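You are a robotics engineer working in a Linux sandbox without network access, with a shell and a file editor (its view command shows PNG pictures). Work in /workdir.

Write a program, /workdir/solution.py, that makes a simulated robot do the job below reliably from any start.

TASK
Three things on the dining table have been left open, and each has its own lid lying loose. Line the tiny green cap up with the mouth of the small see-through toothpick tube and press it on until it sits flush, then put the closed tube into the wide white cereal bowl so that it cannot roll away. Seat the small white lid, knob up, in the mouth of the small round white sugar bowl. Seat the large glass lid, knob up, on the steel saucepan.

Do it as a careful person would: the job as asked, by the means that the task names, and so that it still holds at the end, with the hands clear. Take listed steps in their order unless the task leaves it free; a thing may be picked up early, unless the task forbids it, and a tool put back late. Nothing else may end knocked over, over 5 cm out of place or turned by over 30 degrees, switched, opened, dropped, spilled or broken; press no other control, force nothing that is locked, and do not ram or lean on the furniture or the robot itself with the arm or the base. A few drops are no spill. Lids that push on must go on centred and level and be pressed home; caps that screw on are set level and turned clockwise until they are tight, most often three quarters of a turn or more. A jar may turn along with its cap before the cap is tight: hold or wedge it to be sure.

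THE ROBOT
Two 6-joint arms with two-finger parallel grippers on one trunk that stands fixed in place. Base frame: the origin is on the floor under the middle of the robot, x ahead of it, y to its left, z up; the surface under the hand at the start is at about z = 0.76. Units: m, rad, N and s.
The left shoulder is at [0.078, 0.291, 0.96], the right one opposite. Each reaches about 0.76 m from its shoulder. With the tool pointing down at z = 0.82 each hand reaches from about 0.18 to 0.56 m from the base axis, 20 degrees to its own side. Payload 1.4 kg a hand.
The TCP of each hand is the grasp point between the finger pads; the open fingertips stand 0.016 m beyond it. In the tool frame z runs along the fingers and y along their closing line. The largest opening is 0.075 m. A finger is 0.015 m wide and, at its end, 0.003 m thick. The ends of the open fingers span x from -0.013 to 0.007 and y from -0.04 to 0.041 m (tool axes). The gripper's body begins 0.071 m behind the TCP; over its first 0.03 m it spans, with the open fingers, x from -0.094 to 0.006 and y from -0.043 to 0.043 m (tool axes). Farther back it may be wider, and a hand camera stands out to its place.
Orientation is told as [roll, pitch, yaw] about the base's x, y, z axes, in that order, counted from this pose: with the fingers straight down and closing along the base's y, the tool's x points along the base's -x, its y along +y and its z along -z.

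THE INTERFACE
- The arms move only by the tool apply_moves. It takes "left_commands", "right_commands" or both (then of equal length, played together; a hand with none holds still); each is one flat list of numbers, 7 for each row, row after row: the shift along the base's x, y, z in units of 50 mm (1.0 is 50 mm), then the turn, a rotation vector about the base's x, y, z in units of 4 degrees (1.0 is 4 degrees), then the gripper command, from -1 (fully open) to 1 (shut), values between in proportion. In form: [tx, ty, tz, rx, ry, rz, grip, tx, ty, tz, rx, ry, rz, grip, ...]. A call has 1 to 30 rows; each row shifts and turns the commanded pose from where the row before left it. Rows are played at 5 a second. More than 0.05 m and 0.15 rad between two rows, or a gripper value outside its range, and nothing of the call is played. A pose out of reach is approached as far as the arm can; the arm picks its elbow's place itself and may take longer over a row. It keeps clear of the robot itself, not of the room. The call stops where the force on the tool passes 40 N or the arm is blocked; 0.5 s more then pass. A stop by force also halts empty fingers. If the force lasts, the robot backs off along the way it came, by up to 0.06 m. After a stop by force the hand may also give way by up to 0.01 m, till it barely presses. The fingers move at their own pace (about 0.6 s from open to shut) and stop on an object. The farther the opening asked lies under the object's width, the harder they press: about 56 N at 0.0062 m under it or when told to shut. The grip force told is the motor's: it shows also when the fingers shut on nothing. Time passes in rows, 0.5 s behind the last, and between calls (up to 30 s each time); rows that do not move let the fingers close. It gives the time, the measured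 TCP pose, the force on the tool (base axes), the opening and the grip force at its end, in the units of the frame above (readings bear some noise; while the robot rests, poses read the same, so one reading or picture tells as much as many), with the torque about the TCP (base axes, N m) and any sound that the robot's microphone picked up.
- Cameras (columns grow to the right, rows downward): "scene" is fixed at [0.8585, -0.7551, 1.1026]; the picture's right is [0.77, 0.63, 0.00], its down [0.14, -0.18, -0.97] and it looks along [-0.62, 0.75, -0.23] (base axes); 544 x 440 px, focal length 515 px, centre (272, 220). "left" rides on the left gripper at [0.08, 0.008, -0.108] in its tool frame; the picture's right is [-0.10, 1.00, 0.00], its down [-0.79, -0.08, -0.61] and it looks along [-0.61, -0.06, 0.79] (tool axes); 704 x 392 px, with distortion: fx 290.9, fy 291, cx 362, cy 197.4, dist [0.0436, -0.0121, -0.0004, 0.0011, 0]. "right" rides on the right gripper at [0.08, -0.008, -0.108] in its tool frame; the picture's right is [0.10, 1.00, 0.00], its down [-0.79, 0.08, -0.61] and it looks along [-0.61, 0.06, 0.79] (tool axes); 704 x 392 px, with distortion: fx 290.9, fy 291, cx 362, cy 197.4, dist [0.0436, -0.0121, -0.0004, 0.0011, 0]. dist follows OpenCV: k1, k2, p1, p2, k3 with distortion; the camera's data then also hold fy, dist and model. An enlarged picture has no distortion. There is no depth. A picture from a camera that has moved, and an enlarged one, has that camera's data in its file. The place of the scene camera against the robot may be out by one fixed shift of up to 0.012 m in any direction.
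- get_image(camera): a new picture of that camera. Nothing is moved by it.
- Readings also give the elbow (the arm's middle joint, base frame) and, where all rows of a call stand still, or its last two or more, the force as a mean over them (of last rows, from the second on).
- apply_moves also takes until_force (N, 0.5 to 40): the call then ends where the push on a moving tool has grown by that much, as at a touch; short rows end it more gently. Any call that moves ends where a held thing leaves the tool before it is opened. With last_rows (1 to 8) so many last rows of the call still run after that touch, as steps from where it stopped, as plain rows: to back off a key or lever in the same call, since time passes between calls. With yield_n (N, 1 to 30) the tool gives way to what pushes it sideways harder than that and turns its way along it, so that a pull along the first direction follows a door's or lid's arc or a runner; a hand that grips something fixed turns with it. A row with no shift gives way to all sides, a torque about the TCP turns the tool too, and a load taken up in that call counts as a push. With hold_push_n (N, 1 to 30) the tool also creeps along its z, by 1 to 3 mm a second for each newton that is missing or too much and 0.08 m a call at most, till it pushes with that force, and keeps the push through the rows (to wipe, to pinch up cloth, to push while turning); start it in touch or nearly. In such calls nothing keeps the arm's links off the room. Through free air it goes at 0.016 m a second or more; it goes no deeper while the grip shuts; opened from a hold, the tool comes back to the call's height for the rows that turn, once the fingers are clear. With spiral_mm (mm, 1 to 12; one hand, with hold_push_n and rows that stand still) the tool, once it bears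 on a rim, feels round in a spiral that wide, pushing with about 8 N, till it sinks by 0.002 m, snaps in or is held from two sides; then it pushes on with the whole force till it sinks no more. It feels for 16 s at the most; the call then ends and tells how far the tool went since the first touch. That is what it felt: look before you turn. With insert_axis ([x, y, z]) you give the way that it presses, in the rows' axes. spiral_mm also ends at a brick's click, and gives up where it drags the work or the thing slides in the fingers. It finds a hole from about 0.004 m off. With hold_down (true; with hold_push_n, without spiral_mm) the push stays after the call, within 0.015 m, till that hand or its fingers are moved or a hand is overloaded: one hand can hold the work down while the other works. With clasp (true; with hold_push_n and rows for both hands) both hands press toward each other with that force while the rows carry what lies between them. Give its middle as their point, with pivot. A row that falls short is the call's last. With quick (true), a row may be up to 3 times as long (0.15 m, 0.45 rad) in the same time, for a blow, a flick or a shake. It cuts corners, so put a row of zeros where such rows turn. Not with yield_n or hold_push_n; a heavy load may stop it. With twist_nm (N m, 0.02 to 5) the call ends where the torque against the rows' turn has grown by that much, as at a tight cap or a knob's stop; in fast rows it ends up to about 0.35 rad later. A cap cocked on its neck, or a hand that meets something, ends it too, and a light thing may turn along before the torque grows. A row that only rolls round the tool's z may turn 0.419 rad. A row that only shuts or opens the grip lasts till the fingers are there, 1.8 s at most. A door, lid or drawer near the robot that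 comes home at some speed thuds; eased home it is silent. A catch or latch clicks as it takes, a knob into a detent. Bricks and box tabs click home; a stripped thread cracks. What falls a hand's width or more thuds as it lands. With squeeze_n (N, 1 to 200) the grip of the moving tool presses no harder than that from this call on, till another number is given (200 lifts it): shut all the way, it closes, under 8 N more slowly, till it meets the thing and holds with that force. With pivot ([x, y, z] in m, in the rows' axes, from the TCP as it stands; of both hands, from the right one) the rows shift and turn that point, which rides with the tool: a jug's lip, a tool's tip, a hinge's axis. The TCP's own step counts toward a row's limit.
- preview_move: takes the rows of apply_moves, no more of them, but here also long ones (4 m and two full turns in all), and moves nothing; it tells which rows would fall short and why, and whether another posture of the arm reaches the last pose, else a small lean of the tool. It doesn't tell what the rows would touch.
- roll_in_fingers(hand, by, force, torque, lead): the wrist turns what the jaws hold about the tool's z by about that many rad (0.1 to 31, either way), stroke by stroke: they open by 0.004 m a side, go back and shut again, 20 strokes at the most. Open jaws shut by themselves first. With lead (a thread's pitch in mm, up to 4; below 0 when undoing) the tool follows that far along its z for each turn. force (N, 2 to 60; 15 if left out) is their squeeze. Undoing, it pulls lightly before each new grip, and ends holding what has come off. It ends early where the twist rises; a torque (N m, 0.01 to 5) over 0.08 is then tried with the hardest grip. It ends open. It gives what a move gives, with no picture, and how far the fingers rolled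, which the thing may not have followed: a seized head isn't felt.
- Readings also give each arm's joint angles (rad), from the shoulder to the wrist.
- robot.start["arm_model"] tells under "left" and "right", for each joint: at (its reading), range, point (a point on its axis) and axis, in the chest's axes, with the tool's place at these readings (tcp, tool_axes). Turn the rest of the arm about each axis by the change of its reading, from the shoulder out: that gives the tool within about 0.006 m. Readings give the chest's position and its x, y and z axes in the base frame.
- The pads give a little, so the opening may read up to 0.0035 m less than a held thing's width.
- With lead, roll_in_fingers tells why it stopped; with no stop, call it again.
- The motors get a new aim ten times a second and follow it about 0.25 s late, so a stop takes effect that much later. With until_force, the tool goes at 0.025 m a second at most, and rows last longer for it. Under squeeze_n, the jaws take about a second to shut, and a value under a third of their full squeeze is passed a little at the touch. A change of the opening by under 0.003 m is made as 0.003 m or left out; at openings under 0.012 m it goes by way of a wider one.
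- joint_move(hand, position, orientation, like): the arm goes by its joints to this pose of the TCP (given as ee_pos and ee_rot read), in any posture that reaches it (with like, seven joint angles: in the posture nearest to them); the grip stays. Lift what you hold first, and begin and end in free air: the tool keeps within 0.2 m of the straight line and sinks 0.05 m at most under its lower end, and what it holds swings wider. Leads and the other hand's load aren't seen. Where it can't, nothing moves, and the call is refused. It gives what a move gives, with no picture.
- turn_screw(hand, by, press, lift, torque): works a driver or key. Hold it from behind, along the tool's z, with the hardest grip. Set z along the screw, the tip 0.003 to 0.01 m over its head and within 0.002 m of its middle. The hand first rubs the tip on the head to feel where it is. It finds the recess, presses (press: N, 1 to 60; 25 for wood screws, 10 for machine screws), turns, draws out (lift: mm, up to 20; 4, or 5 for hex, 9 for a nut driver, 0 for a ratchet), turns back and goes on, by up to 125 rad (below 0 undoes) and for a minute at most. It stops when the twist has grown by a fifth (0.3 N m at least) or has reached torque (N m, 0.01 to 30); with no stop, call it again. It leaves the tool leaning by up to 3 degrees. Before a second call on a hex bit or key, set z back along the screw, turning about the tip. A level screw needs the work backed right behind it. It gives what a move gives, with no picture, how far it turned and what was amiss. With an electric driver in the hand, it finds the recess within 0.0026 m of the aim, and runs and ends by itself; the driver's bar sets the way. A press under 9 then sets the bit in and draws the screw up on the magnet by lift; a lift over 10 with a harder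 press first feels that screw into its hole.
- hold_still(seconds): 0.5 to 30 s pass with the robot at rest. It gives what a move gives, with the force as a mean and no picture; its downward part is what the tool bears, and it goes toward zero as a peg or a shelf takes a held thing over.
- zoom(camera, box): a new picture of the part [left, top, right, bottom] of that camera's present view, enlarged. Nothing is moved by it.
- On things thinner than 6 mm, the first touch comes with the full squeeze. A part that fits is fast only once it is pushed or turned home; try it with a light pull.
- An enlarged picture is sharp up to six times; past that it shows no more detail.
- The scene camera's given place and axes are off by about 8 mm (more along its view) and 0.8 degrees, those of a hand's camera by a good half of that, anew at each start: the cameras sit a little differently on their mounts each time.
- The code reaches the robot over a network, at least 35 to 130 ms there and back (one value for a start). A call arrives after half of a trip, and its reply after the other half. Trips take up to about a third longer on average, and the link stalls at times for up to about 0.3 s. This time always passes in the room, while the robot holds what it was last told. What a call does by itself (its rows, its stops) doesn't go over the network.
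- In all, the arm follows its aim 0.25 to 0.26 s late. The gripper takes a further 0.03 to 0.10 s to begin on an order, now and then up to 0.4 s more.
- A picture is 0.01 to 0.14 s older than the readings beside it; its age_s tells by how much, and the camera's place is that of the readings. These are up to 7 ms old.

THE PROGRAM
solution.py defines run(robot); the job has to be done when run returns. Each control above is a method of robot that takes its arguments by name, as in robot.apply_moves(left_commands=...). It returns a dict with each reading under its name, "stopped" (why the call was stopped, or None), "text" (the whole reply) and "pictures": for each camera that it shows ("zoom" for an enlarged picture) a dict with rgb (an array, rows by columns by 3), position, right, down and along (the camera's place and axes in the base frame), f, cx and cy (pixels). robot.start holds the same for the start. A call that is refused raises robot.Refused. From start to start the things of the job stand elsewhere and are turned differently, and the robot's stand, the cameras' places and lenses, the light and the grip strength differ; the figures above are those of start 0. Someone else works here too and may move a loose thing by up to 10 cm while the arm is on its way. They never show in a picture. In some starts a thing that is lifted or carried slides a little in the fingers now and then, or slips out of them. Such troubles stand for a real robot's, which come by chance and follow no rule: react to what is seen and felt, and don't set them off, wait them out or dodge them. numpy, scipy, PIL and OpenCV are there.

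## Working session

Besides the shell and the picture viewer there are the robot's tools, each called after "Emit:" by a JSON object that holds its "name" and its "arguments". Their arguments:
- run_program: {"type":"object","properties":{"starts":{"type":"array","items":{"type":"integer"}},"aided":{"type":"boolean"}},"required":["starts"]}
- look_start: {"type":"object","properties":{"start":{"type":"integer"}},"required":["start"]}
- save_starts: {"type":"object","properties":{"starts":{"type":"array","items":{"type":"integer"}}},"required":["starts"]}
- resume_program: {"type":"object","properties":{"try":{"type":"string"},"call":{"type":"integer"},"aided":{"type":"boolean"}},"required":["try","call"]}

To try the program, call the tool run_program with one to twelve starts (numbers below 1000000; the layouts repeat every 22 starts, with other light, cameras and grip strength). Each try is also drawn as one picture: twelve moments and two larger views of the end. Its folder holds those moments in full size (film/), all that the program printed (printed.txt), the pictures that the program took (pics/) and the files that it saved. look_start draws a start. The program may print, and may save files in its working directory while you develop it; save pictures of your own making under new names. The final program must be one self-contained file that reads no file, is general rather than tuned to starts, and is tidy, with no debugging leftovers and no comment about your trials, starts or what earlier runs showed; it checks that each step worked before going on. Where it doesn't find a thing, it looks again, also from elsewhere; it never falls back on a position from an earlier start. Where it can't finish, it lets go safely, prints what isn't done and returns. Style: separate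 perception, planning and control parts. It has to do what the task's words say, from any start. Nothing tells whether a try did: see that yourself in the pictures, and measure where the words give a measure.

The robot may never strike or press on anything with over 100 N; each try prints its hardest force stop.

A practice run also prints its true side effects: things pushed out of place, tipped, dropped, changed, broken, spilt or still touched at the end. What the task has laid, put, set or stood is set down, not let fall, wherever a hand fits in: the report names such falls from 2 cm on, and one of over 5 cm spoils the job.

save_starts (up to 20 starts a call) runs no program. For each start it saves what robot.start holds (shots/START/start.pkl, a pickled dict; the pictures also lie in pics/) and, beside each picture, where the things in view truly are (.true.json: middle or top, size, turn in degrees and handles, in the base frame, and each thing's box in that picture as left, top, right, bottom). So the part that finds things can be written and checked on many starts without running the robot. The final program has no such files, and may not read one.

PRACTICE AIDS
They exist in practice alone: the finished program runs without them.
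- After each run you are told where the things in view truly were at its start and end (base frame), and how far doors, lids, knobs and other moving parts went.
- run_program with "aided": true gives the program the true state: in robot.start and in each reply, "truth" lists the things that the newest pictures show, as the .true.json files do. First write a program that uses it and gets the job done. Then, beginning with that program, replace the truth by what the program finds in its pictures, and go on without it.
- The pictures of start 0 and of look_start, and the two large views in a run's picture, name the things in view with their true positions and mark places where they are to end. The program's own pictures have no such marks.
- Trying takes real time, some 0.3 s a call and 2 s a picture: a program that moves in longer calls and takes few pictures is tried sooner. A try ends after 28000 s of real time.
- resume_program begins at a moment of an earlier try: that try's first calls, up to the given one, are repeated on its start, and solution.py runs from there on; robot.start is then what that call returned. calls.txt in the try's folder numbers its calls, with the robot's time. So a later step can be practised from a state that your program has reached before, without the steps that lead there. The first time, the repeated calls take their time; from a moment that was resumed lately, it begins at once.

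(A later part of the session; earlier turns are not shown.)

```bash
cd /workdir && cat src/f_plan.py
```

```text
# ---------------------------------------------------------------------------------------------------------------------
# Planning
# ---------------------------------------------------------------------------------------------------------------------

CLUTTER_TOP = TABLE + 0.115
TURNS = np.array([pose(rotation([0, 0, angle]), np.zeros(3)) for angle in np.arange(0, 360, 7.5) * DEG])

# How a thing is taken: the leans that suit its use (degrees, the best first), the gripped point along its axis, how far
# beyond the TCP that point lies at the least, how far the hand may be off, the width there, and the squeeze (N).
Grip = namedtuple("Grip", "leans station depth leeway width squeeze")
GRIPS = {
    "tube": Grip((120, 110, 130, 100, 138), 11 * MM, 8 * MM, 3.5 * MM, 20 * MM, 35),
    "cap": Grip((20, 30, 40, 50, 60, 75, 90), 11.5 * MM, 8 * MM, 3.5 * MM, 22 * MM, 35),
    "closed tube": Grip((20, 35, 50, 65, 90, -90, 115, -115, -65), 46 * MM, 8 * MM, 4.5 * MM, 22 * MM, 35),
    "sugar lid": Grip((15, 25, 35, 42, 49, 56, 63), 31.5 * MM, 8.5 * MM, 4 * MM, 19 * MM, 30),
    "glass lid": Grip((15, 25, 35, 42, 49, 56, 63), 53 * MM, 2 * MM, 6 * MM, 40 * MM, 55),
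}
SPREAD = 22 * MM
CAP_TILT = 27 * DEG
RUN_UP = 8 * MM

Grasp = namedtuple("Grasp", "hand local pose merit")
Push = namedtuple("Push", "hand thing start shift")
Use = namedtuple("Use", "hands target", defaults=[None])  # which hands may take a thing, and where it is to go


def hold(R, point, depth):
    """A thing's pose in the tool frame: turned by R, with a point of it between the pads, `depth` beyond the TCP."""
    return pose(R, np.array([-1.5 * MM, 0, depth]) - R @ point)


def useful_holds(thing):
    """The holds that suit a thing's use. Its axis runs across the closing line, and leans from pointing at the wrist,
    away from the camera."""
    grip = GRIPS[thing.name]
    return [hold(rotation([0, np.pi + lean * DEG, 0]), UP * grip.station, grip.depth) for lean in grip.leans]


def all_holds(thing):
    """Every way to hold a thing: a lid by its knob, a small thing round its waist or by its two ends."""
    if not thing.small:
        return useful_holds(thing)
    turns = [[0, lean, 0] for lean in range(0, 360, 10)] + [[90, 0, 0], [-90, 0, 0]]
    return [hold(rotation(np.array(turn) * DEG), thing.shape.middle, GRIPS[thing.name].depth) for turn in turns]


def width_of(thing, local):
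    """How wide a thing is between the fingers when held as `local`."""
    return thing.shape.height if abs(local[1, 2]) > 0.7 else GRIPS[thing.name].width


def tool_for(place, local, near):
    """The tool pose that has a round thing, held as `local`, at `place`; of all turns about its axis, the one that is
    nearest to the tool pose `near`."""
    turn = inverse(place) @ near @ local
    angle = np.arctan2(turn[1, 0] - turn[0, 1], turn[0, 0] + turn[1, 1])
    return place @ pose(rotation(UP * angle), np.zeros(3)) @ inverse(local)


def approach(poses):
    """The tool poses from which a hand closes in on these."""
    return raised(ahead(poses, -0.05), 0.025)


def clearance(points, things):
    """The least gap, up to 0.04 m, between each set of points and the things or the robot's plate."""
    gaps = [thing.shape.gap(apply(inverse(thing.pose), points)) for thing in things]
    return np.minimum(np.min(gaps + [(points - PLATE.max(axis=0)).max(axis=-1)], axis=(0, -1)), 0.04)


def first_fitting(merits, fits, batch=40, most=4000):
    """The index of the greatest finite merit among those that pass the costly test `fits`, or None."""
    order = np.argsort(-merits)[:min(most, np.isfinite(merits).sum())]
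    for first in range(0, len(order), batch):
        passed = order[first:first + batch][fits(order[first:first + batch])]
        if len(passed):
            return passed[0]


class Planner:
    """Chooses grasps, places and ways from what the world knows. A method returns None where there is no choice."""

    def __init__(self, world):
        self.world, self.mishaps = world, []

    def note_mishap(self):
        self.mishaps += [hand.pose for hand in self.world.hands.values()]

    def wariness(self, poses):
        """How many attempts have gone wrong near each of these tool poses, so that the next one can differ."""
        mishaps = np.reshape(self.mishaps, (-1, 4, 4))
        near = np.linalg.norm(poses[..., None, :3, 3] - mishaps[:, :3, 3], axis=-1) < 0.1
        alike = np.einsum("...ij,kij->...k", poses[..., :3, :3], mishaps[:, :3, :3]) > 1 + 2 * np.cos(20 * DEG)
        return (near & alike).sum(axis=-1)

    def standing(self, *but):
        return [thing for thing in self.world.things.values() if thing.known and not thing.holder and thing not in but]

    def load(self, hand):
        """Points on the hand and on what it holds, in the tool frame."""
        held = [apply(thing.local, thing.shape.surface()) for thing in self.world.held_by(hand)]
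        return np.vstack([Gripper.surface(hand.opening)] + held)

    def room(self, poses, opening, *but):
        """How freely an empty hand fits at these tool poses (m): the fingers' ends may come nearer than the rest."""
        points = Gripper.surface(opening)
        ends, rest = (carried(poses, points[part]) for part in (points[:, 2] > -0.012, points[:, 2] <= -0.012))
        things = self.standing(*but)
        return np.min([ends[..., 2].min(axis=-1) - TABLE + 6 * MM, clearance(ends, things) + 3 * MM,
                       rest[..., 2].min(axis=-1) - TABLE, clearance(rest, things)], axis=0)

    def free_floor(self, point, *but):
        """How far (m) the table under a point is free of things."""
        return min([level_distance(point, thing.middle) - thing.shape.radius for thing in self.standing(*but)] + [1.0])

    def room_round(self, poses, thing, local):
        """How freely a hand that is open round a thing fits at these tool poses and on its way back (m)."""
        opening = width_of(thing, local) + SPREAD
        return np.min([self.room(T, opening, thing) for T in (poses, ahead(poses, -0.035))], axis=0)

    def ease(self, hand, poses, thing, local):
        """How easily a hand can be at these tool poses, open round the thing and with it in view, and draw back from
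        there; -inf where it can't."""
        margin = np.min([hand.margin(T) for T in (poses, ahead(poses, -0.06), raised(poses, 0.04))], axis=0)
        slope, ease = np.abs(poses[:, 2, 1]), np.full(len(poses), -np.inf)
        kept = (margin > 0) & (slope < 0.3)
        if kept.any():
            poses, margin, slope = poses[kept], margin[kept], slope[kept]
            sight = carried(poses, np.linspace(hand.mount[:3, 3], UP * 0.03, 24))
            room, past_plate = self.room_round(poses, thing, local), clearance(sight, [])
            past_things = clearance(sight[:, :-4], self.standing(thing))
            merit = np.minimum(margin, 0.4) + 0.1 * margin - slope + 15 * np.minimum(room, 0.02)
            merit += 8 * (past_plate - 0.04) + 20 * np.minimum(past_things - 0.015, 0) - 0.15 * self.wariness(poses)
            ease[kept] = np.where((room > 7.5 * MM) & (past_plate > 0.015), merit, -np.inf)
        return ease

    def still_good(self, grasp, thing, place):
        """Whether a grasp holds good now that the thing is, or is to be, at `place`."""
        now = tool_for(place, grasp.local, grasp.pose)
        step = difference(now, grasp.pose)
        return bool(np.linalg.norm(step[:3]) < 0.025 and np.linalg.norm(step[3:]) < 20 * DEG
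                    and grasp.hand.margin(now) > -0.03 and self.room_round(now[None], thing, grasp.local)[0] > 6 * MM)

    def easiest(self, hand, thing, place, local):
        """The easiest way to have the thing, held as `local`, at `place`."""
        poses = place @ TURNS @ inverse(local)
        ease = self.ease(hand, poses, thing, local)
        return Grasp(hand, local, poses[ease.argmax()], ease.max())

    def grasp(self, thing, hands, target=None, holds=None, place=None):
        """The best grasp of a thing (lying at `place`) by one of the hands that lets it be set down at `target`."""
        found = []
        for hand, (rank, local) in itertools.product(hands, enumerate(holds or useful_holds(thing))):
            for farther in np.array([0, 1.5, 3]) * MM:
                grasp = self.easiest(hand, thing, thing.pose if place is None else place, raised(local, farther))
                merit = grasp.merit
                if target is not None and np.isfinite(merit):
                    merit = min(merit, self.easiest(hand, thing, target, grasp.local).merit)
                if np.isfinite(merit):
                    found.append(grasp._replace(merit=merit - (0 if holds else 0.03 * rank) - 40 * farther))
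                    break
        return max(found, key=lambda grasp: grasp.merit, default=None)

    def stroke(self, hand, thing, shift, room):
        """How the ends of the shut fingers can push a thing along by `shift`, with this much room to spare."""
        way, heading = unit(shift), heading_of(thing.middle[:2] - hand.kinematics.base)
        axes = np.array([tool_axes(heading + turn * DEG, tilt * DEG, spin * DEG) for turn in range(-90, 91, 15)
                         for tilt in range(0, 71, 10) for spin in range(-120, 121, 30)])
        points = Gripper.surface(0)
        ends, upper = points[points[:, 2] > 0.005] @ np.swapaxes(axes, 1, 2), points[points[:, 2] < -0.012]
        behind = np.max((thing.middle - apply(thing.pose, thing.shape.surface())) @ way) + RUN_UP
        places = thing.middle - ends.mean(axis=1)
        places -= np.outer(np.max((places[:, None] + ends - thing.middle) @ way, axis=1) + behind, way)
        places[:, 2] = TABLE + 4 * MM - ends[..., 2].min(axis=1)
        starts = np.array(list(map(pose, axes, places)))
        stages = np.array([pose(np.eye(3), (shift + way * RUN_UP) * share) @ starts for share in (0, 0.5, 1)])
        stages = np.concatenate([stages, ahead(stages, -0.025), approach(stages)])
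        margin = hand.margin(stages).min(axis=0)

        def fits(k):
            passed = clearance(carried(starts[k], upper) + way * RUN_UP, [thing]) > room - MM
            for poses in stages[:, k]:
                if passed.any():
                    passed[passed] = self.room(poses[passed], 0, thing) > room
            return passed & (self.room(ahead(starts[k], -0.025), 0) > room)

        best = first_fitting(np.where(margin > 0, margin - 0.15 * self.wariness(starts), -np.inf), fits)
        return None if best is None else Push(hand, thing, starts[best], shift)

    def way_out(self, hemmed, hands):
        """A push that takes a thing that is hemmed in into the open, or another loose part out of the way of its
        grasp. The vessels stay where they are."""
        near = [thing for thing in self.standing() if thing.name in GRIPS and not self.world.aloft(thing, thing.pose)
                and level_distance(thing.middle, hemmed.middle) < thing.shape.radius + 0.09]
        choices, cramped = [], self.free_floor(hemmed.middle, hemmed)
        for thing, heading in itertools.product(near, range(0, 360, 15)):
            shift, surface = 0.06 * level_direction(heading * DEG), apply(thing.pose, thing.shape.surface())
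            gaps = clearance(surface + np.linspace(0, 1, 7)[:, None, None] * shift, self.standing(thing))
            if gaps[1:].min() >= min(gaps[0], 8 * MM) and in_work_area(thing.middle + shift):
                with self.world.supposing(thing, shift):
                    grasp, free = self.grasp(hemmed, self.world.hands.values()), self.free_floor(hemmed.middle, hemmed)
                if grasp or thing is hemmed and free > cramped + 0.01:
                    choices += [(grasp.merit if grasp else 10 * free - 9, hand, thing, shift) for hand in hands]
        choices.sort(key=lambda choice: -choice[0])
        strokes = (self.stroke(*choice[1:], room) for room in np.array([7, 5, 3]) * MM for choice in choices)
        return next(filter(None, strokes), None)

    def pair_hands(self, tube, cap):
        """Which hand is to take the tube; the other takes the cap."""
        def merit(thing, hand):
            grasp = self.grasp(thing, [hand])
            return grasp.merit if grasp else -9

        if tube.holder or cap.holder:
            return tube.holder or self.world.other(cap.holder)
        return max(self.world.hands.values(), key=lambda hand: merit(tube, hand) + merit(cap, self.world.other(hand))
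                   + hand.sign * (tube.middle[1] - cap.middle[1]))

    def _pairing(self, holding, home, tilted):
        """How well two hands work together, for each turn of the cap's hand about the tube: they are to stay apart,
        and their cameras are to watch from different sides."""
        surface, against = Gripper.surface(0.022), inverse(holding) @ np.array([home, tilted])
        apart = Gripper.gap(carried(against, surface[surface[:, 2] < -0.02]), 0.022).min(axis=(0, 2))
        return 0.25 * np.sqrt(1 - np.minimum(against[0, :, 1, 1] ** 2, 1)) + 20 * np.minimum(apart - 0.03, 0)

    def meeting(self, tube, cap):
        """The two tool poses that have the cap, tilted, some way before the tube's mouth, low over a free part of the
        table, such that the joints have room until the cap is home."""
        axes = [level_direction(cap.holder.sign * heading * DEG) * np.cos(rise * DEG) + UP * np.sin(rise * DEG)
                for heading in (50, 70, 90, 110, 130) for rise in (10, 20, 32, 45)]
        mouths = np.array(list(itertools.product(np.arange(0.40, 0.57, 0.04), np.arange(-0.12, 0.13, 0.04),
                                                 TABLE + np.array([0.06, 0.08, 0.1, 0.13, 0.16]))))
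        places = np.array([ahead(along_axis(mouth, axis), -tube.shape.height) for mouth in mouths for axis in axes])

        # Tool poses in the tube's frame, for each turn about its axis.
        turns, tilt = TURNS[::2], turned(np.eye(4), rotation([0, -CAP_TILT, 0]), cap.local[:3, 3])
        holding, home = turns @ inverse(tube.local), ahead(turns, CAP_HOME) @ inverse(cap.local)
        tilted, before = (ahead(turns, tube.shape.height + gap) @ inverse(cap.local) @ tilt for gap in (0, 0.045))
        body = np.vstack(Gripper.hulls(0.022)[-len(Gripper.BLOCKS):])

        def score(hand, tools):
            poses = places[:, None] @ tools
            lowest = (poses[..., 2, :3] @ body.T).min(axis=-1) + poses[..., 2, 3]
            return np.minimum(hand.margin(poses), 0.55) - 9 * (lowest < TABLE + 0.02)

        # Merits by place, turn of the tube's hand and turn of the cap's hand.
        first = score(tube.holder, holding)[:, :, None]
        second = np.minimum(score(cap.holder, home), score(cap.holder, tilted))[:, None]
        between = (np.arange(len(turns)) - np.arange(len(turns))[:, None]) % len(turns)
        pairing = self._pairing(holding[0], home, tilted)[between]
        wary = self.wariness(places[:, None] @ holding)[:, :, None] + self.wariness(places[:, None] @ tilted)[:, None]
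        least = np.minimum(first, second)
        total = np.where(least > 0.1, least + 0.2 * (first + second) + pairing - 0.1 * wary, -np.inf)

        i, j = np.divmod(total.reshape(len(places), -1).argmax(axis=1), len(turns))
        poses = places[:, None] @ np.stack([holding[i], before[j], tilted[j], home[j]], axis=1)
        floor = np.array([min(self.free_floor(mouth), 0.07) for mouth in mouths])
        way = np.linalg.norm(mouths - (tube.middle + cap.middle) / 2, axis=1)
        merits = total.max(axis=(1, 2)) + np.repeat(6 * floor - 2.5 * mouths[:, 2] - 0.7 * way, len(axes))
        best = first_fitting(merits, lambda k: self.room(poses[k], 0.04).min(axis=1) > 0.02)
        return None if best is None else poses[best, :2]

    def bedding(self, hand, local, tube, bowl):
        """The tool pose that has the tube, held as `local`, lowest in the bowl."""
        heading = heading_of(bowl.middle[:2] - hand.kinematics.base)
        axes = np.array([tool_axes(heading + turn * DEG, tilt * DEG, spin * DEG) for turn in range(-30, 31, 15)
                         for tilt in range(0, 86, 5) for spin in range(-90, 91, 15)])
        axes = axes[np.abs(axes[:, 2, 1]) < 0.45]
        spots = np.array(list(itertools.product(np.arange(-0.008, 0.045, 0.008), np.arange(0.021, 0.066, 0.003))))
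        back, height = np.repeat(spots, len(axes), axis=0).T
        poses = np.tile(np.eye(4), (len(back), 1, 1))
        poses[:, :3, :3] = np.tile(axes, (len(spots), 1, 1))
        poses[:, :3, 3] = (bowl.pose[:3, 3] - back[:, None] * level_direction(heading) + height[:, None] * UP
                           - poses[:, :3, :3] @ apply(local, tube.shape.middle))
        margin = np.minimum(hand.margin(poses), hand.margin(raised(poses, 0.07)))
        merits = 0.02 * np.minimum(margin, 0.3) - height - 0.05 * np.abs(back) - 0.008 * np.abs(poses[:, 2, 1])
        merits -= 0.005 * self.wariness(poses)
        merits[margin < 0] = -np.inf
        surface = apply(local, tube.shape.surface())

        def fits(k):
            placed = carried(poses[k], surface)
            passed = (clearance(placed, [bowl]) > 1.5 * MM) & (placed[..., 2].min(axis=1) > TABLE + VESSEL_FLOOR)
            for lift in (0, 0.02, 0.05):
                if passed.any():
                    passed[passed] = self.room(raised(poses[k][passed], lift), 0.036) > 7 * MM
            return passed

        best = first_fitting(merits, fits, 200, 60000)
        return None if best is None else poses[best]

    def free_spots(self, thing, hands):
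        """Free points of the table within the hands' reach, the handiest for a thing first."""
        radius, centre = thing.shape.radius, np.array([0.46, 0, TABLE])
        grid = itertools.product(np.arange(0.37 + radius, 0.6, 0.03), np.arange(-0.3, 0.31, 0.03), [TABLE])
        spots = [spot for spot in map(np.array, grid) if self.free_floor(spot, thing) > radius + 0.035
                 and any(hand.sign * spot[1] > -0.07 for hand in hands)]
        pull = 1.5 if thing.small else 0.0
        return sorted(spots, key=lambda spot: np.linalg.norm(spot - thing.middle) + pull * level_distance(spot, centre))

    def beds(self, thing, hands):
        """Spot by spot, the poses at which a thing can be let go, each with the pose that it then comes to rest in:
        a small thing tips onto its side from a slant."""
        def lying(R, spot):
            return pose(R, spot + UP * thing.shape.resting_height(R) - R @ thing.shape.middle)

        spots = self.free_spots(thing, hands)[:12 if thing.small else None:3]
        for slants, spot in itertools.product(([0], [-18 * DEG, 18 * DEG]), spots):
            yield [(raised(lying(rotation(np.cross(R[:, 2], UP) * slant) @ R, spot), 1.5 * MM), lying(R, spot))
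                   for R in thing.kind.rests for slant in slants if not slant or abs(R[2, 2]) < 0.5]

    def better_bed(self, thing, hands, use):
        """Where one of the hands could lay a thing anew that, as it lies, can't be gripped for its use."""
        holds = [local for local in all_holds(thing) if self.grasp(thing, hands, holds=[local])]
        for release, rest in itertools.chain(*self.beds(thing, hands)) if holds else ():
            if self.grasp(thing, hands, release, holds) and self.grasp(thing, *use, place=rest):
                return release

    def resting_place(self, thing, use):
        """A tool pose that has a held thing on a free part of the table, lying so that it is easy to take again."""
        choices = []
        for beds in self.beds(thing, [thing.holder]):
            for release, rest in beds:
                way = self.easiest(thing.holder, thing, release, thing.local)
                if np.isfinite(way.merit):
                    again = self.grasp(thing, *use, place=rest)
                    choices.append((way.merit + (again.merit if again else -9), way.pose))
            if choices and max(merit for merit, _ in choices) > 0:
                break
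        return max(choices, key=lambda choice: choice[0])[1] if choices else None

    def viewpoint(self, hand, point, distance, size):
        """A near tool pose whose camera has a thing of this size at the point in free view."""
        heading = heading_of(point[:2] - hand.kinematics.base)
        axes = np.array([tool_axes(heading + turn * DEG, tilt * DEG, spin * DEG) for turn in range(-90, 91, 15)
                         for tilt in range(0, 61, 10) for spin in range(-60, 61, 30)])
        sight = axes @ unit([-0.45, 0, 1])
        poses = np.array([pose(R, point - distance * way - R @ hand.mount[:3, 3]) for R, way in zip(axes, sight)])
        steps = np.array([difference(T, hand.pose) for T in poses])
        merits = -np.linalg.norm(steps[:, :3], axis=1) - 0.1 * np.linalg.norm(steps[:, 3:], axis=1) - 0.15 * sight[:, 2]
        merits -= 0.1 * self.wariness(poses)
        merits[hand.margin(poses) < 0.03] = -np.inf

        def fits(k):
            lines = point - sight[k, None] * np.linspace(size, distance, 30)[:, None]
            return (self.room(poses[k], hand.opening) > 0.025) & (clearance(lines, self.standing()) > 0.012)

        best = first_fitting(merits, fits)
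        return None if best is None else poses[best]

    def lookouts(self):
        """Hands and tool poses whose cameras cover the table's work area between them."""
        views = [(0.38, 0.20, 1.04, -15, 20), (0.29, 0.28, 1.0, 0, 0), (0.47, 0.11, 1.0, -35, 20),
                 (0.42, 0.33, 1.04, 5, 20), (0.30, 0.12, 1.0, -20, 3), (0.52, 0.26, 1.02, -10, 30)]
        return [(hand, pose(tool_axes(hand.sign * heading * DEG, tilt * DEG), [x, hand.sign * y, z]))
                for x, y, z, heading, tilt in views for hand in self.world.hands.values()]

    def nearest_hand(self, thing):
        return min(self.world.hands.values(), key=lambda hand: level_distance(thing.middle, hand.kinematics.base))

    def parking(self, hand):
        return pose(tool_axes(0, 15 * DEG), [0.34, hand.sign * 0.33, 1.02])

    def out_of_way(self, hand, work):
        """Where a hand is to wait while the other goes to the tool pose `work`; None if it can stay."""
        def aside(T):
            return hand.sign * (T[..., 1, 3] - work[1, 3])

        if not self.world.held_by(hand):
            return self.parking(hand) if aside(hand.pose) < 0.26 else None
        if aside(hand.pose) > 0.15:
            return None
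        outward, sideways = hand.pose[:2, 3] - hand.kinematics.base, hand.sign * np.arange(0.02, 0.4, 0.02)
        shifts = np.array(list(itertools.product((0, -0.05, -0.1), sideways, (0, 0.03, 0.06, 0.1))))
        swings = [heading_of(outward + shift[:2]) - heading_of(outward) for shift in shifts]
        poses = np.array([advanced(hand.pose, np.r_[shift, UP * swing]) for shift, swing in zip(shifts, swings)])
        merits = np.array([3 * min(self.free_floor(T[:3, 3]), 0.04) - 2 * max(0.38 - T[0, 3], 0) for T in poses])
        merits -= np.linalg.norm(shifts, axis=1) + shifts[:, 2]
        merits[(aside(poses) < 0.16) | (hand.margin(poses) < 0.03)] = -np.inf
        best = first_fitting(merits, lambda k: clearance(carried(poses[k], self.load(hand)), self.standing()) > 0.025)
        return self.parking(hand) if best is None else poses[best]

    def route(self, hand, goal):
        """Tool poses that lead up, across and down to the goal. A load crosses no higher than it has to."""
        points, things = self.load(hand), self.standing()

        def lowest(T):
            return apply(T, points)[:, 2].min()

        all_known = all(thing.sure for thing in self.world.things.values() if not thing.small)
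        low = all_known and self.world.held_by(hand)
        floor = np.clip(lowest(goal), TABLE + 0.028, CLUTTER_TOP) if low else CLUTTER_TOP
        for level in floor + np.arange(0, 0.13, 0.015):
            first, last = (raised(T, max(0.0, level - lowest(T))) for T in (hand.pose, goal))
            across = hand.kinematics.sweep(first, last)
            swept = carried(np.array([first] + across), points).reshape(-1, 3)
            if swept[:, 2].min() > floor - 0.008 and clearance(swept, things) > 0.018:
                break
        return [first] + across + [goal]
```

Emit:
{"name": "run_program", "arguments": {"starts": [212,213,214,215,216,217,218,219,220,221,243,265]}}

```text
start 212: the program ran to its end; ended at 314 s after 175 calls; force stops 0; side effects: none; picture: runs/030_start212/film.png
truly, at the start (base frame, m): sugar bowl lid middle [0.38, -0.231, 0.778], turned 86.0 degrees; sugar bowl middle [0.599, -0.179, 0.792], turned -21.0 degrees; toothpick tube middle [0.475, 0.049, 0.77], turned 90.0 degrees; cereal bowl middle [0.604, 0.074, 0.794], turned 81.0 degrees; saucepan lid middle [0.311, 0.326, 0.789], turned 119.0 degrees; saucepan middle [0.58, 0.363, 0.809], turned 90.0 degrees; lid middle [0.45, 0.14, 0.769], turned 90.0 degrees
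truly, at the end (base frame, m): sugar bowl lid middle [0.598, -0.178, 0.836], turned 19.0 degrees; sugar bowl middle [0.599, -0.179, 0.792], turned -21.0 degrees; toothpick tube middle [0.603, 0.076, 0.779], turned 68.0 degrees; cereal bowl middle [0.604, 0.074, 0.794], turned 81.0 degrees; saucepan lid middle [0.58, 0.28, 0.875], turned 175.0 degrees; saucepan middle [0.58, 0.363, 0.809], turned 90.0 degrees
All done.

start 213: the program ran to its end; ended at 322 s after 171 calls; force stops 0; side effects: none; picture: runs/030_start213/film.png
truly, at the start (base frame, m): sugar bowl lid middle [0.417, -0.257, 0.778], turned 104.0 degrees; sugar bowl middle [0.634, -0.269, 0.792], turned 91.0 degrees; toothpick tube middle [0.475, -0.101, 0.77], turned 90.0 degrees; cereal bowl middle [0.602, -0.116, 0.794], turned -88.0 degrees; saucepan lid middle [0.313, 0.22, 0.789], turned -114.0 degrees; saucepan middle [0.58, 0.213, 0.809], turned 90.0 degrees; lid middle [0.45, -0.01, 0.769], turned 90.0 degrees
truly, at the end (base frame, m): sugar bowl lid middle [0.633, -0.269, 0.836], turned 149.0 degrees; sugar bowl middle [0.634, -0.269, 0.792], turned 91.0 degrees; toothpick tube middle [0.603, -0.118, 0.779], turned 60.0 degrees; cereal bowl middle [0.602, -0.116, 0.794], turned -88.0 degrees; saucepan lid middle [0.58, 0.129, 0.876], turned -54.0 degrees; saucepan middle [0.58, 0.213, 0.809], turned 90.0 degrees; lid middle [0.585, -0.107, 0.779], turned 60.0 degrees
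All done.

start 214: the program ran to its end; ended at 289 s after 166 calls; force stops 0; side effects: none; picture: runs/030_start214/film.png
truly, at the start (base frame, m): sugar bowl lid middle [0.501, -0.225, 0.778], turned 19.0 degrees; sugar bowl middle [0.612, -0.063, 0.792], turned 166.0 degrees; toothpick tube middle [0.525, 0.099, 0.77], turned 90.0 degrees; cereal bowl middle [0.63, 0.09, 0.794], turned 90.0 degrees; saucepan lid middle [0.37, 0.26, 0.789], turned -81.0 degrees; saucepan middle [0.63, 0.413, 0.809], turned 90.0 degrees; lid middle [0.5, 0.19, 0.769], turned 90.0 degrees
truly, at the end (base frame, m): sugar bowl lid middle [0.613, -0.062, 0.836], turned 71.0 degrees; sugar bowl middle [0.612, -0.063, 0.792], turned 166.0 degrees; toothpick tube middle [0.632, 0.091, 0.779], turned 42.0 degrees; cereal bowl middle [0.63, 0.09, 0.794], turned 90.0 degrees; saucepan lid middle [0.629, 0.331, 0.876], turned -14.0 degrees; saucepan middle [0.63, 0.413, 0.809], turned 90.0 degrees; lid middle [0.6, -0.655, 0.997], turned 90.0 degrees; lid middle [0.618, 0.107, 0.779], turned 42.0 degrees; orange flask middle [0.6, -0.655, 0.884], turned 90.0 degrees
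All done.

start 215: the program ran to its end; ended at 299 s after 166 calls; force stops 0; side effects: none; picture: runs/030_start215/film.png
truly, at the start (base frame, m): sugar bowl lid middle [0.419, -0.182, 0.778], turned -77.0 degrees; sugar bowl middle [0.528, -0.304, 0.792], turned 19.0 degrees; toothpick tube middle [0.475, -0.001, 0.77], turned 90.0 degrees; cereal bowl middle [0.58, -0.01, 0.794], turned 90.0 degrees; saucepan lid middle [0.317, 0.33, 0.789], turned 124.0 degrees; saucepan middle [0.58, 0.313, 0.809], turned 90.0 degrees; lid middle [0.45, 0.09, 0.769], turned 90.0 degrees
truly, at the end (base frame, m): sugar bowl lid middle [0.529, -0.304, 0.836], turned -136.0 degrees; sugar bowl middle [0.528, -0.304, 0.792], turned 19.0 degrees; toothpick tube middle [0.579, -0.013, 0.779], turned 36.0 degrees; cereal bowl middle [0.58, -0.01, 0.794], turned 90.0 degrees; saucepan lid middle [0.581, 0.232, 0.876], turned 176.0 degrees; saucepan middle [0.58, 0.313, 0.809], turned 90.0 degrees
All done.

start 216: the program ran to its end; ended at 380 s after 184 calls; force stops 0; side effects: none; picture: runs/030_start216/film.png
truly, at the start (base frame, m): sugar bowl lid middle [0.55, -0.236, 0.778], turned -21.0 degrees; sugar bowl middle [0.667, -0.161, 0.792], turned -3.0 degrees; toothpick tube middle [0.575, -0.001, 0.77], turned 90.0 degrees; cereal bowl middle [0.68, -0.01, 0.794], turned 90.0 degrees; saucepan lid middle [0.387, 0.295, 0.789], turned 76.0 degrees; saucepan middle [0.68, 0.313, 0.809], turned 90.0 degrees; lid middle [0.55, 0.09, 0.769], turned 90.0 degrees
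truly, at the end (base frame, m): sugar bowl lid middle [0.667, -0.162, 0.836], turned 15.0 degrees; sugar bowl middle [0.667, -0.161, 0.792], turned -4.0 degrees; toothpick tube middle [0.679, -0.009, 0.779], turned 60.0 degrees; cereal bowl middle [0.68, -0.01, 0.794], turned 90.0 degrees; saucepan lid middle [0.68, 0.229, 0.876], turned 17.0 degrees; saucepan middle [0.68, 0.313, 0.809], turned 90.0 degrees
Trouble: the sugar lid slipped out of the fingers
All done.

start 217: the program ran to its end; ended at 368 s after 178 calls; force stops 0; side effects: none; picture: runs/030_start217/film.png
truly, at the start (base frame, m): sugar bowl lid middle [0.52, -0.26, 0.778], turned 90.0 degrees; sugar bowl middle [0.535, -0.146, 0.792], turned 12.0 degrees; toothpick tube middle [0.575, -0.051, 0.77], turned 90.0 degrees; cereal bowl middle [0.68, -0.06, 0.794], turned 90.0 degrees; saucepan lid middle [0.434, 0.293, 0.789], turned -79.0 degrees; saucepan middle [0.68, 0.263, 0.809], turned 90.0 degrees; lid middle [0.55, 0.04, 0.769], turned 90.0 degrees
truly, at the end (base frame, m): sugar bowl lid middle [0.535, -0.145, 0.836], turned 94.0 degrees; sugar bowl middle [0.535, -0.146, 0.792], turned 12.0 degrees; toothpick tube middle [0.683, -0.052, 0.779], turned 105.0 degrees; cereal bowl middle [0.68, -0.06, 0.794], turned 90.0 degrees; saucepan lid middle [0.679, 0.181, 0.875], turned -126.0 degrees; saucepan middle [0.68, 0.264, 0.809], turned 90.0 degrees
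Trouble: the glass lid slipped out of the fingers
All done.

start 218: the program ran to its end; ended at 410 s after 186 calls; force stops 0; side effects: none; picture: runs/030_start218/film.png
truly, at the start (base frame, m): sugar bowl lid middle [0.501, -0.171, 0.778], turned 2.0 degrees; sugar bowl middle [0.663, -0.172, 0.792], turned 140.0 degrees; toothpick tube middle [0.525, 0.049, 0.77], turned 90.0 degrees; cereal bowl middle [0.64, 0.063, 0.794], turned 91.0 degrees; saucepan lid middle [0.371, 0.281, 0.789], turned 4.0 degrees; saucepan middle [0.63, 0.363, 0.809], turned 90.0 degrees; lid middle [0.5, 0.14, 0.769], turned 90.0 degrees; lid middle [0.6, -0.705, 0.997], turned 90.0 degrees; orange flask middle [0.6, -0.705, 0.884], turned 90.0 degrees
truly, at the end (base frame, m): sugar bowl lid middle [0.663, -0.172, 0.836], turned -47.0 degrees; sugar bowl middle [0.664, -0.172, 0.792], turned 140.0 degrees; toothpick tube middle [0.639, 0.065, 0.779], turned 67.0 degrees; cereal bowl middle [0.64, 0.063, 0.794], turned 91.0 degrees; saucepan lid middle [0.629, 0.28, 0.875], turned 64.0 degrees; saucepan middle [0.63, 0.363, 0.809], turned 90.0 degrees
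Trouble: the sugar lid isn't where it was
Trouble: the glass lid slipped out of the fingers
All done.

start 219: the program ran to its end; ended at 312 s after 152 calls; force stops 0; side effects: none; picture: runs/030_start219/film.png
truly, at the start (base frame, m): sugar bowl lid middle [0.492, -0.184, 0.778], turned -101.0 degrees; sugar bowl middle [0.609, -0.121, 0.792], turned 2.0 degrees; toothpick tube middle [0.525, 0.049, 0.77], turned 90.0 degrees; cereal bowl middle [0.661, 0.031, 0.794], turned 92.0 degrees; saucepan lid middle [0.389, 0.312, 0.789], turned 14.0 degrees; saucepan middle [0.63, 0.363, 0.809], turned 90.0 degrees; lid middle [0.5, 0.14, 0.769], turned 90.0 degrees; lid middle [0.6, -0.705, 0.997], turned 90.0 degrees; orange flask middle [0.6, -0.705, 0.884], turned 90.0 degrees
truly, at the end (base frame, m): sugar bowl lid middle [0.608, -0.121, 0.836], turned -63.0 degrees; sugar bowl middle [0.609, -0.121, 0.792], turned 2.0 degrees; toothpick tube middle [0.667, 0.031, 0.779], turned 50.0 degrees; cereal bowl middle [0.661, 0.031, 0.794], turned 92.0 degrees; saucepan lid middle [0.631, 0.281, 0.875], turned 66.0 degrees; saucepan middle [0.63, 0.363, 0.809], turned 90.0 degrees
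All done.

start 220: the program ran to its end; ended at 299 s after 165 calls; force stops 0; side effects: none; picture: runs/030_start220/film.png
truly, at the start (base frame, m): sugar bowl lid middle [0.385, -0.093, 0.778], turned 175.0 degrees; sugar bowl middle [0.589, -0.281, 0.792], turned 4.0 degrees; toothpick tube middle [0.425, -0.001, 0.77], turned 90.0 degrees; cereal bowl middle [0.53, -0.01, 0.794], turned 90.0 degrees; saucepan lid middle [0.327, 0.269, 0.789], turned 7.0 degrees; saucepan middle [0.53, 0.313, 0.809], turned 90.0 degrees; lid middle [0.4, 0.09, 0.769], turned 90.0 degrees
truly, at the end (base frame, m): sugar bowl lid middle [0.59, -0.282, 0.836], turned 97.0 degrees; sugar bowl middle [0.589, -0.281, 0.792], turned 4.0 degrees; toothpick tube middle [0.527, -0.012, 0.779], turned 57.0 degrees; cereal bowl middle [0.53, -0.01, 0.794], turned 90.0 degrees; saucepan lid middle [0.531, 0.23, 0.875], turned 74.0 degrees; saucepan middle [0.53, 0.313, 0.809], turned 90.0 degrees; lid middle [0.51, -0.001, 0.779], turned 57.0 degrees
All done.

start 221: the program ran to its end; ended at 450 s after 203 calls; force stops 0; side effects: none; picture: runs/030_start221/film.png
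truly, at the start (base frame, m): sugar bowl lid middle [0.529, -0.14, 0.778], turned -9.0 degrees; sugar bowl middle [0.691, -0.2, 0.792], turned -160.0 degrees; toothpick tube middle [0.625, -0.001, 0.77], turned 90.0 degrees; cereal bowl middle [0.75, -0.031, 0.794], turned 95.0 degrees; saucepan lid middle [0.474, 0.249, 0.789], turned 32.0 degrees; saucepan middle [0.73, 0.313, 0.809], turned 90.0 degrees; lid middle [0.6, 0.09, 0.769], turned 90.0 degrees
truly, at the end (base frame, m): sugar bowl lid middle [0.692, -0.2, 0.836], turned 14.0 degrees; sugar bowl middle [0.691, -0.2, 0.792], turned -160.0 degrees; toothpick tube middle [0.751, -0.032, 0.779], turned 63.0 degrees; cereal bowl middle [0.75, -0.031, 0.794], turned 95.0 degrees; saucepan lid middle [0.731, 0.229, 0.875], turned 7.0 degrees; saucepan middle [0.73, 0.312, 0.809], turned 91.0 degrees
Trouble: the fingers didn't get round the sugar lid
Trouble: the glass lid isn't where it was
Trouble: the glass lid isn't where it was
All done.

start 243: the program ran to its end; ended at 632 s after 249 calls; force stops 0; side effects: saucepan lid is still touched; picture: runs/030_start243/film.png
truly, at the start (base frame, m): sugar bowl lid middle [0.529, -0.14, 0.778], turned -9.0 degrees; sugar bowl middle [0.691, -0.2, 0.792], turned -160.0 degrees; toothpick tube middle [0.625, -0.001, 0.77], turned 90.0 degrees; cereal bowl middle [0.75, -0.031, 0.794], turned 95.0 degrees; saucepan lid middle [0.474, 0.249, 0.789], turned 32.0 degrees; saucepan middle [0.73, 0.313, 0.809], turned 90.0 degrees; lid middle [0.6, 0.09, 0.769], turned 90.0 degrees
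truly, at the end (base frame, m): sugar bowl lid middle [0.692, -0.201, 0.836], turned 15.0 degrees; sugar bowl middle [0.691, -0.201, 0.792], turned -161.0 degrees; cereal bowl middle [0.75, -0.031, 0.794], turned 95.0 degrees; saucepan lid middle [0.72, 0.234, 0.909], turned 80.0 degrees; saucepan middle [0.73, 0.313, 0.809], turned 90.0 degrees; bag of snacks middle [1.004, -0.004, 0.792]; red cloth middle [0.892, 0.551, 0.773], its own corners [[0.943, 0.42, 0.763], [0.969, 0.569, 0.766], [0.949, 0.642, 0.783], [0.834, 0.449, 0.781]], 51% lying open
Trouble: the glass lid doesn't sit right
Trouble: the saucepan isn't where it was
Trouble: the saucepan isn't where it was
Trouble: the saucepan isn't where it was
Trouble: the saucepan isn't where it was
Trouble: the saucepan isn't where it was
Trouble: the saucepan isn't where it was
Trouble: the saucepan isn't where it was
dev limit

start 265: the program ran to its end; ended at 471 s after 197 calls; force stops 0; side effects: none; picture: runs/030_start265/film.png
truly, at the start (base frame, m): sugar bowl lid middle [0.529, -0.14, 0.778], turned -9.0 degrees; sugar bowl middle [0.691, -0.2, 0.792], turned -160.0 degrees; toothpick tube middle [0.625, 0.0, 0.77], turned 90.0 degrees; cereal bowl middle [0.75, -0.031, 0.794], turned 95.0 degrees; saucepan lid middle [0.474, 0.249, 0.789], turned 32.0 degrees; saucepan middle [0.73, 0.314, 0.809], turned 90.0 degrees; lid middle [0.6, 0.09, 0.769], turned 90.0 degrees
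truly, at the end (base frame, m): sugar bowl lid middle [0.692, -0.201, 0.836], turned 14.0 degrees; sugar bowl middle [0.691, -0.2, 0.792], turned -160.0 degrees; cereal bowl middle [0.75, -0.031, 0.794], turned 95.0 degrees; saucepan lid middle [0.729, 0.23, 0.876], turned 77.0 degrees; saucepan middle [0.73, 0.313, 0.809], turned 90.0 degrees
All done.
```

```bash
cd /workdir && grep -n "seat_lid glass" runs/030_start243/log.txt | head -3; n=$(grep "seat_lid glass" runs/030_start243/log.txt | head -1 | sed 's/^\[ *\([0-9]*\).*/\1/'); ./lg 030_start243 . 170 $n 215 | grep -v "track . \(cereal\|sugar\)\|>> locate" | head -130
```

```text
266:[142 298.8] >> seat_lid glass lid saucepan
327:[179 367.2] >> seat_lid glass lid saucepan
358:[200 428.2] >> seat_lid glass lid saucepan
[142 298.8] == seated sugar lid True [1 0 -0.4] 0.5
[142 298.8] >> seat_lid glass lid saucepan
[142 298.8] >> pick glass lid [left,right] 
[143 304.3] mv l16 [466 223 868] F[0 1 2] o74.6 ['stops so far: 1'] off [-4.5 -2.4 -3.9] 1.4
[144 304.3] #130 track l saucepan OK f291 q[0.7 0.7] c0.70 in [-10.4 2.8 -1.8] 0.3 at [719 232 806] 1.5s
[144 304.3] #131 track l glass lid OK f291 q[0.71 0.71] c0.62 in [1.4 -2.6 0.2] 0.4 at [487 191 788]
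[145 304.3] #134 track l glass lid OK f547 q[0.68] c0.63 in [0 -0.1 0.2] 0.1 at [487 191 788]
[145 304.3] >> close_in left glass lid T[42 0 32]z[-0.83 0 -0.56] T[486 193 812]z[0.5 -0.66 -0.56]
[146 309.5] mv l3 [466 223 867] F[0 1 1] o61.4 ['stops so far: 1']
[147 311.2] mv l5 [475 209 832] F[-1 1 3] o61.4 ['stops so far: 1'] off [-4.3 -2.1 -2.6] 1.2
[148 311.2] #135 track l glass lid OK f489 q[0.67 0.67] c0.83 in [-0.3 -1.1 0 ] 0.1 at [487 191 788] 4.2s
[149 316.9] mv l3 [483 197 821] F[-4 1 2] o61.4 ['stops so far: 1'] off [-5.6 -2 -2.5] 1.4
[150 316.9] #136 track l glass lid OK f428 q[0.67 0.67] c0.86 in [0 -0.2 0 ] 0.1 at [487 191 788] 4.6s
[151 322.9] mv l3 [497 191 818] F[-2 2 2] o61.4 ['stops so far: 1'] off [2.5 0.7 1.2] 0.5
[152 323.9] mv l2 [496 191 820] F[3 1 -3] o61.4 ['stops so far: 1'] off [1 0.4 2.6] 0.5
[153 325.2] mv l3 [492 190 816] F[-3 1 2] o61.4 ['stops so far: 1'] off [-2.4 -0.5 -1.1] 0.7
[154 325.2] #137 track l glass lid OK f380 q[0.68 0.68] c0.84 in [-0.4 -0.4 0.1] 0.0 at [487 191 788]
[155 326.8] mv l2 [493 191 816] F[-1 0 1] o61.4 ['stops so far: 1'] off [-1.9 0.5 -1 ] 0.6
[156 327.8] mv l2 [493 190 816] F[0 1 2] o61.4 ['stops so far: 1'] off [-1.4 -0.1 -1.1] 0.2
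[157 328.8] mv l2 [491 192 813] F[-4 0 1] o61.4 ['stops so far: 1'] off [-3.5 0.9 -4 ] 0.8
[158 330.1] mv l3 [495 190 820] F[1 1 -3] o61.4 ['stops so far: 1'] off [0.3 -0.5 2.8] 0.5
[159 331.7] mv l3 [495 190 821] F[0 0 0] o40.3 {'squeeze_n': 55} ['stops so far: 1']
[160 333.6] mv l6 [492 190 848] F[1 0 -7] o40.3 ['stops so far: 1'] off [-3 -0.1 -0.7] 0.8
[161 333.6] #138 track l glass lid OK f370 q[0.71 0.65] c0.75 in [-0.3 -0.2 -0.7] 0.4 at [485 191 816] ax [0.01 -0.01 1 ]
[162 338.3] mv l18 [717 231 943] F[-12 2 -4] o40.3 ['stops so far: 1'] off [-1.9 0.9 -0.6] 0.6
[163 338.3] #139 track l saucepan OK f291 q[0.73 0.32] c0.34 in [1.1 3.5 3.1] 0.5 at [719 231 806]
[164 338.3] #140 track l glass lid OK f361 q[0.68 0.64] c0.75 in [0 0.1 -0.1] 0.2 at [712 232 904] ax [0.01 0.01 1 ] 2.4s
[164 338.3] #141 track l saucepan OK f361 q[0.69] c0.34 in [0.1 0 0.3] 0.1 at [719 231 806]
[165 342.8] mv l3 [720 231 937] F[1 0 -1] o40.3 ['stops so far: 1'] off [-1 0.9 -0.6] 0.8
[166 342.8] #142 track l glass lid OK f357 q[0.68 0.68] c0.76 in [0 0 -0] 0.0 at [714 233 897] ax [0.01 0 1 ] 2.4s
[166 342.8] #143 track l saucepan OK f357 q[0.7 0.69] c0.35 in [0.7 -0.4 0.2] 0.2 at [719 232 806] 1.7s
[167 348.1] mv l2 [721 230 928] F[5 0 -2] o40.3 ['stops so far: 1'] off [-0.2 -0.4 -1.5] 0.2
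[168 348.1] #144 track l glass lid OK f354 q[0.67 0.64] c0.76 in [0 0 -0] 0.0 at [715 232 890] ax [0 0 1] 2.6s
[168 348.1] #145 track l saucepan OK f354 q[0.69 0.68] c0.38 in [0.6 0.7 0.3] 0.1 at [718 232 806]
[169 352.1] mv l2 [721 231 924] F[6 0 -2] o40.3 ['stops so far: 1'] off [-0.2 0.5 -1.3] 0.1
[170 353.8] mv l5 [720 231 918] F[-6 1 -2] o40.3 ['stops so far: 1'] off [-1.2 0.7 -3.1] 0.2
[171 355.0] mv l3 [721 230 919] F[-7 1 0] o40.3 ['stops so far: 1'] off [0.3 -0.4 5.3] 0.4
[172 356.4] mv l4 [724 231 917] F[-4 0 0] o40.3 ['stops so far: 1'] off [2.9 0.8 7.9] 1.3
[173 358.1] mv l5 [723 230 916] F[-2 0 -1] o40.3 ['stops so far: 1']
[173 358.1] == lower left T[713 232 900]z[0.82 -0.11 -0.56] -> True 
[173 358.1] >> let_go left 0.0623 0.0040 0.0698
[174 359.5] mv l3 [723 230 916] F[-3 0 -1] o62.4 ['stops so far: 1']
[175 361.8] mv l8 [678 235 970] F[8 -1 0] o62.4 ['stops so far: 1'] off [-2.3 -0.7 -8.1] 1.3
[175 361.8] >> look_at glass lid 0.2893
[175 361.8] == viewpoint left [0.717 0.231 0.877] -> T[588 237 974]z[0.64 -0.07 -0.77] 
[176 363.5] mv l3 [677 234 968] F[5 0 0] o74.9 ['stops so far: 1']
[177 367.2] mv l15 [595 235 980] F[8 0 1] o74.9 ['stops so far: 1'] off [-1.5 -0.2 -2.2] 1.1
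[178 367.2] #147 track l saucepan MISS f291 q[0.58 0.57] c0.29 1.8s
[178 367.2] #148 track l glass lid OK f291 q[0.67 0.67] c1.00 in [-3.7 -0.6 0.9] 4.7 at [717 229 876] ax [0.06 -0.01 1 ] 5.6s
[179 367.2] #151 track l glass lid OK f853 q[0.66 0.66] c1.00 in [0.1 -0.1 0.2] 0.1 at [717 229 876] ax [0.06 -0.01 1 ] 3.1s
[179 367.2] == seated glass lid False [-3.3 -2.5 3 ] 3.3
[179 367.2] !! TROUBLE in seat_lid the glass lid doesn't sit right
[179 367.2] >> seat_lid glass lid saucepan
[179 367.2] == seated glass lid False [-3.3 -2.5 3 ] 3.3
[179 367.2] >> pick glass lid [left,right] 
[180 383.2] mv l15 [676 232 959] F[1 -1 2] o74.9 ['stops so far: 1'] off [-4.2 -1.6 -2.3] 1.4
[181 383.2] #153 track l glass lid OK f291 q[0.63 0.63] c0.61 in [1.4 0.2 0.5] 0.0 at [718 229 876] ax [0.06 -0.01 1 ] 4.9s
[182 383.2] #154 track l glass lid OK f540 q[0.64 0.64] c0.63 in [0 0.1 -0.1] 0.0 at [718 229 876] ax [0.06 -0.01 1 ] 3.3s
[182 383.2] >> close_in left glass lid T[46 0 26]z[-0.89 0 -0.45] T[716 229 899]z[0.85 -0.12 -0.51]
[183 393.6] mv l3 [676 233 957] F[-1 0 2] o62.1 ['stops so far: 1']
[184 395.0] mv l4 [694 233 920] F[-9 0 0] o62.1 ['stops so far: 1'] off [-4.4 -1.6 -5.4] 1.5
[185 395.0] #155 track l glass lid OK f489 q[0.58 0.58] c0.99 in [1.5 -0.4 -0.1] 0.0 at [718 229 876] ax [0.06 -0.01 1 ] 5.1s
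[186 401.6] mv l3 [712 233 916] F[-9 0 0] o62.1 ['stops so far: 1'] off [-1.8 -0.8 -0.2] 0.7
[187 401.6] #156 track l glass lid OK f408 q[0.64 0.64] c0.93 in [0.4 -0.3 -0.3] 0.1 at [717 229 876] ax [0.06 -0.01 1 ] 5.5s
[188 408.5] mv l3 [723 232 911] F[-7 1 0] o62.1 ['stops so far: 1'] off [-0.8 0.3 0.9] 0.2
[189 408.5] #157 track l glass lid OK f359 q[0.61 0.61] c0.94 in [0 0.2 -0.1] 0.0 at [717 229 876] ax [0.06 -0.01 1 ] 3.0s
[190 413.0] mv l3 [724 233 911] F[-2 0 -1] o62.1 ['stops so far: 1'] off [-0.1 1.4 1 ] 0.2
[191 414.3] mv l3 [723 230 910] F[-1 0 2] o62.1 ['stops so far: 1'] off [-0.5 -1.3 -0.2] 0.4
[192 415.3] mv l2 [723 232 906] F[2 -1 1] o62.1 ['stops so far: 1'] off [-0.4 0.3 -3.7] 0.5
[193 416.6] mv l3 [723 231 906] F[1 0 -2] o62.1 ['stops so far: 1'] off [-0.3 -0.4 -3.6] 0.3
[194 418.0] mv l3 [723 231 906] F[7 -1 0] o40.0 {'squeeze_n': 55} ['stops so far: 1']
[195 420.3] mv l8 [722 231 929] F[-3 0 -6] o40.0 ['stops so far: 1'] off [-1.3 0.4 -5.2] 1.0
[196 420.3] #158 track l glass lid OK f358 q[0.58 0.58] c0.96 in [0 1.1 -0.7] 0.2 at [716 229 899] ax [0.07 -0.01 1 ] 4.1s
[197 428.2] mv l15 [717 233 932] F[10 -1 -4] o40.0 ['stops so far: 1'] off [-3.3 0.2 -5.7] 1.6
[199 428.2] #160 track l glass lid OK f291 q[0.57 0.57] c0.96 in [0 0 -0] 0.0 at [711 231 901] ax [0.03 0 1 ] 2.4s
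[200 428.2] #161 track l glass lid OK f291 q[0.57 0.57] c0.96 in [0 0 -0] 0.0 at [711 231 901] ax [0.03 0 1 ] 2.3s
[200 428.2] !! TROUBLE in seat_lid the saucepan isn't where it was
[200 428.2] >> seat_lid glass lid saucepan
[200 428.2] >> look_at saucepan 0.2600 glass lid saucepan
[200 428.2] == viewpoint right [0.718 0.232 0.806] -> T[635 143 853]z[0.67 0.54 -0.5 ] 
[201 437.9] mv l15 [614 314 960] F[7 0 -3] o40.0 ['stops so far: 1'] off [-3 0.9 -1.9] 1.0
[202 444.2] mv r28 [633 154 856] F[10 8 -2] o74.6 ['stops so far: 1'] off [-4.3 3 -10 ] 1.8
[203 444.2] #162 track r saucepan OK f291 q[0.61 0.61] c0.93 in [-1 -2.1 -1.5] 0.1 at [720 230 806] 3.2s
[204 453.9] mv r28 [345 -325 1027] F[4 0 3] o74.6 ['stops so far: 1'] off [-3.2 4.6 4.4] 1.4
[205 457.6] mv l15 [718 230 937] F[-8 2 -3] o40.0 ['stops so far: 1'] off [-2.2 1 -1.2] 0.8
[207 457.6] #163 track l glass lid OK f291 q[0.58 0.58] c0.96 in [0 0 -0.1] 0.1 at [713 230 906] ax [0.01 0.01 1 ] 4.2s
[208 457.6] #164 track l glass lid OK f291 q[0.57 0.57] c0.96 in [0 0 -0] 0.0 at [714 230 907] ax [0.01 0.01 1 ] 2.5s
[208 457.6] !! TROUBLE in seat_lid the saucepan isn't where it was
[208 457.6] >> seat_lid glass lid saucepan
[208 457.6] >> look_at saucepan 0.2600 glass lid saucepan
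[208 457.6] == viewpoint right [0.72 0.23 0.806] -> T[636 142 853]z[0.68 0.54 -0.5 ] 
[209 469.1] mv l15 [615 311 933] F[8 -1 -4] o40.0 ['stops so far: 1'] off [-3.3 -0.3 -3.2] 1.4
[210 475.6] mv r29 [635 154 867] F[9 8 -2] o74.6 ['stops so far: 1'] off [-3 5.7 0.7] 1.3
[211 475.6] #165 track r saucepan OK f291 q[0.63 0.63] c0.94 in [-2.9 2.3 1.4] 0.2 at [720 230 806] 3.3s
[212 485.4] mv r28 [344 -323 1031] F[4 0 3] o74.6 ['stops so far: 1'] off [-4.3 6 7.8] 1.5
[213 489.3] mv l16 [721 232 938] F[-9 0 -3] o39.7 ['stops so far: 1'] off [-1.5 -2.5 -0.1] 0.6
[215 489.3] #168 track l glass lid OK f291 q[0.59 0.58] c0.95 in [0 0 0.1] 0.1 at [716 229 908] ax [0 -0.01 1 ] 4.3s
```

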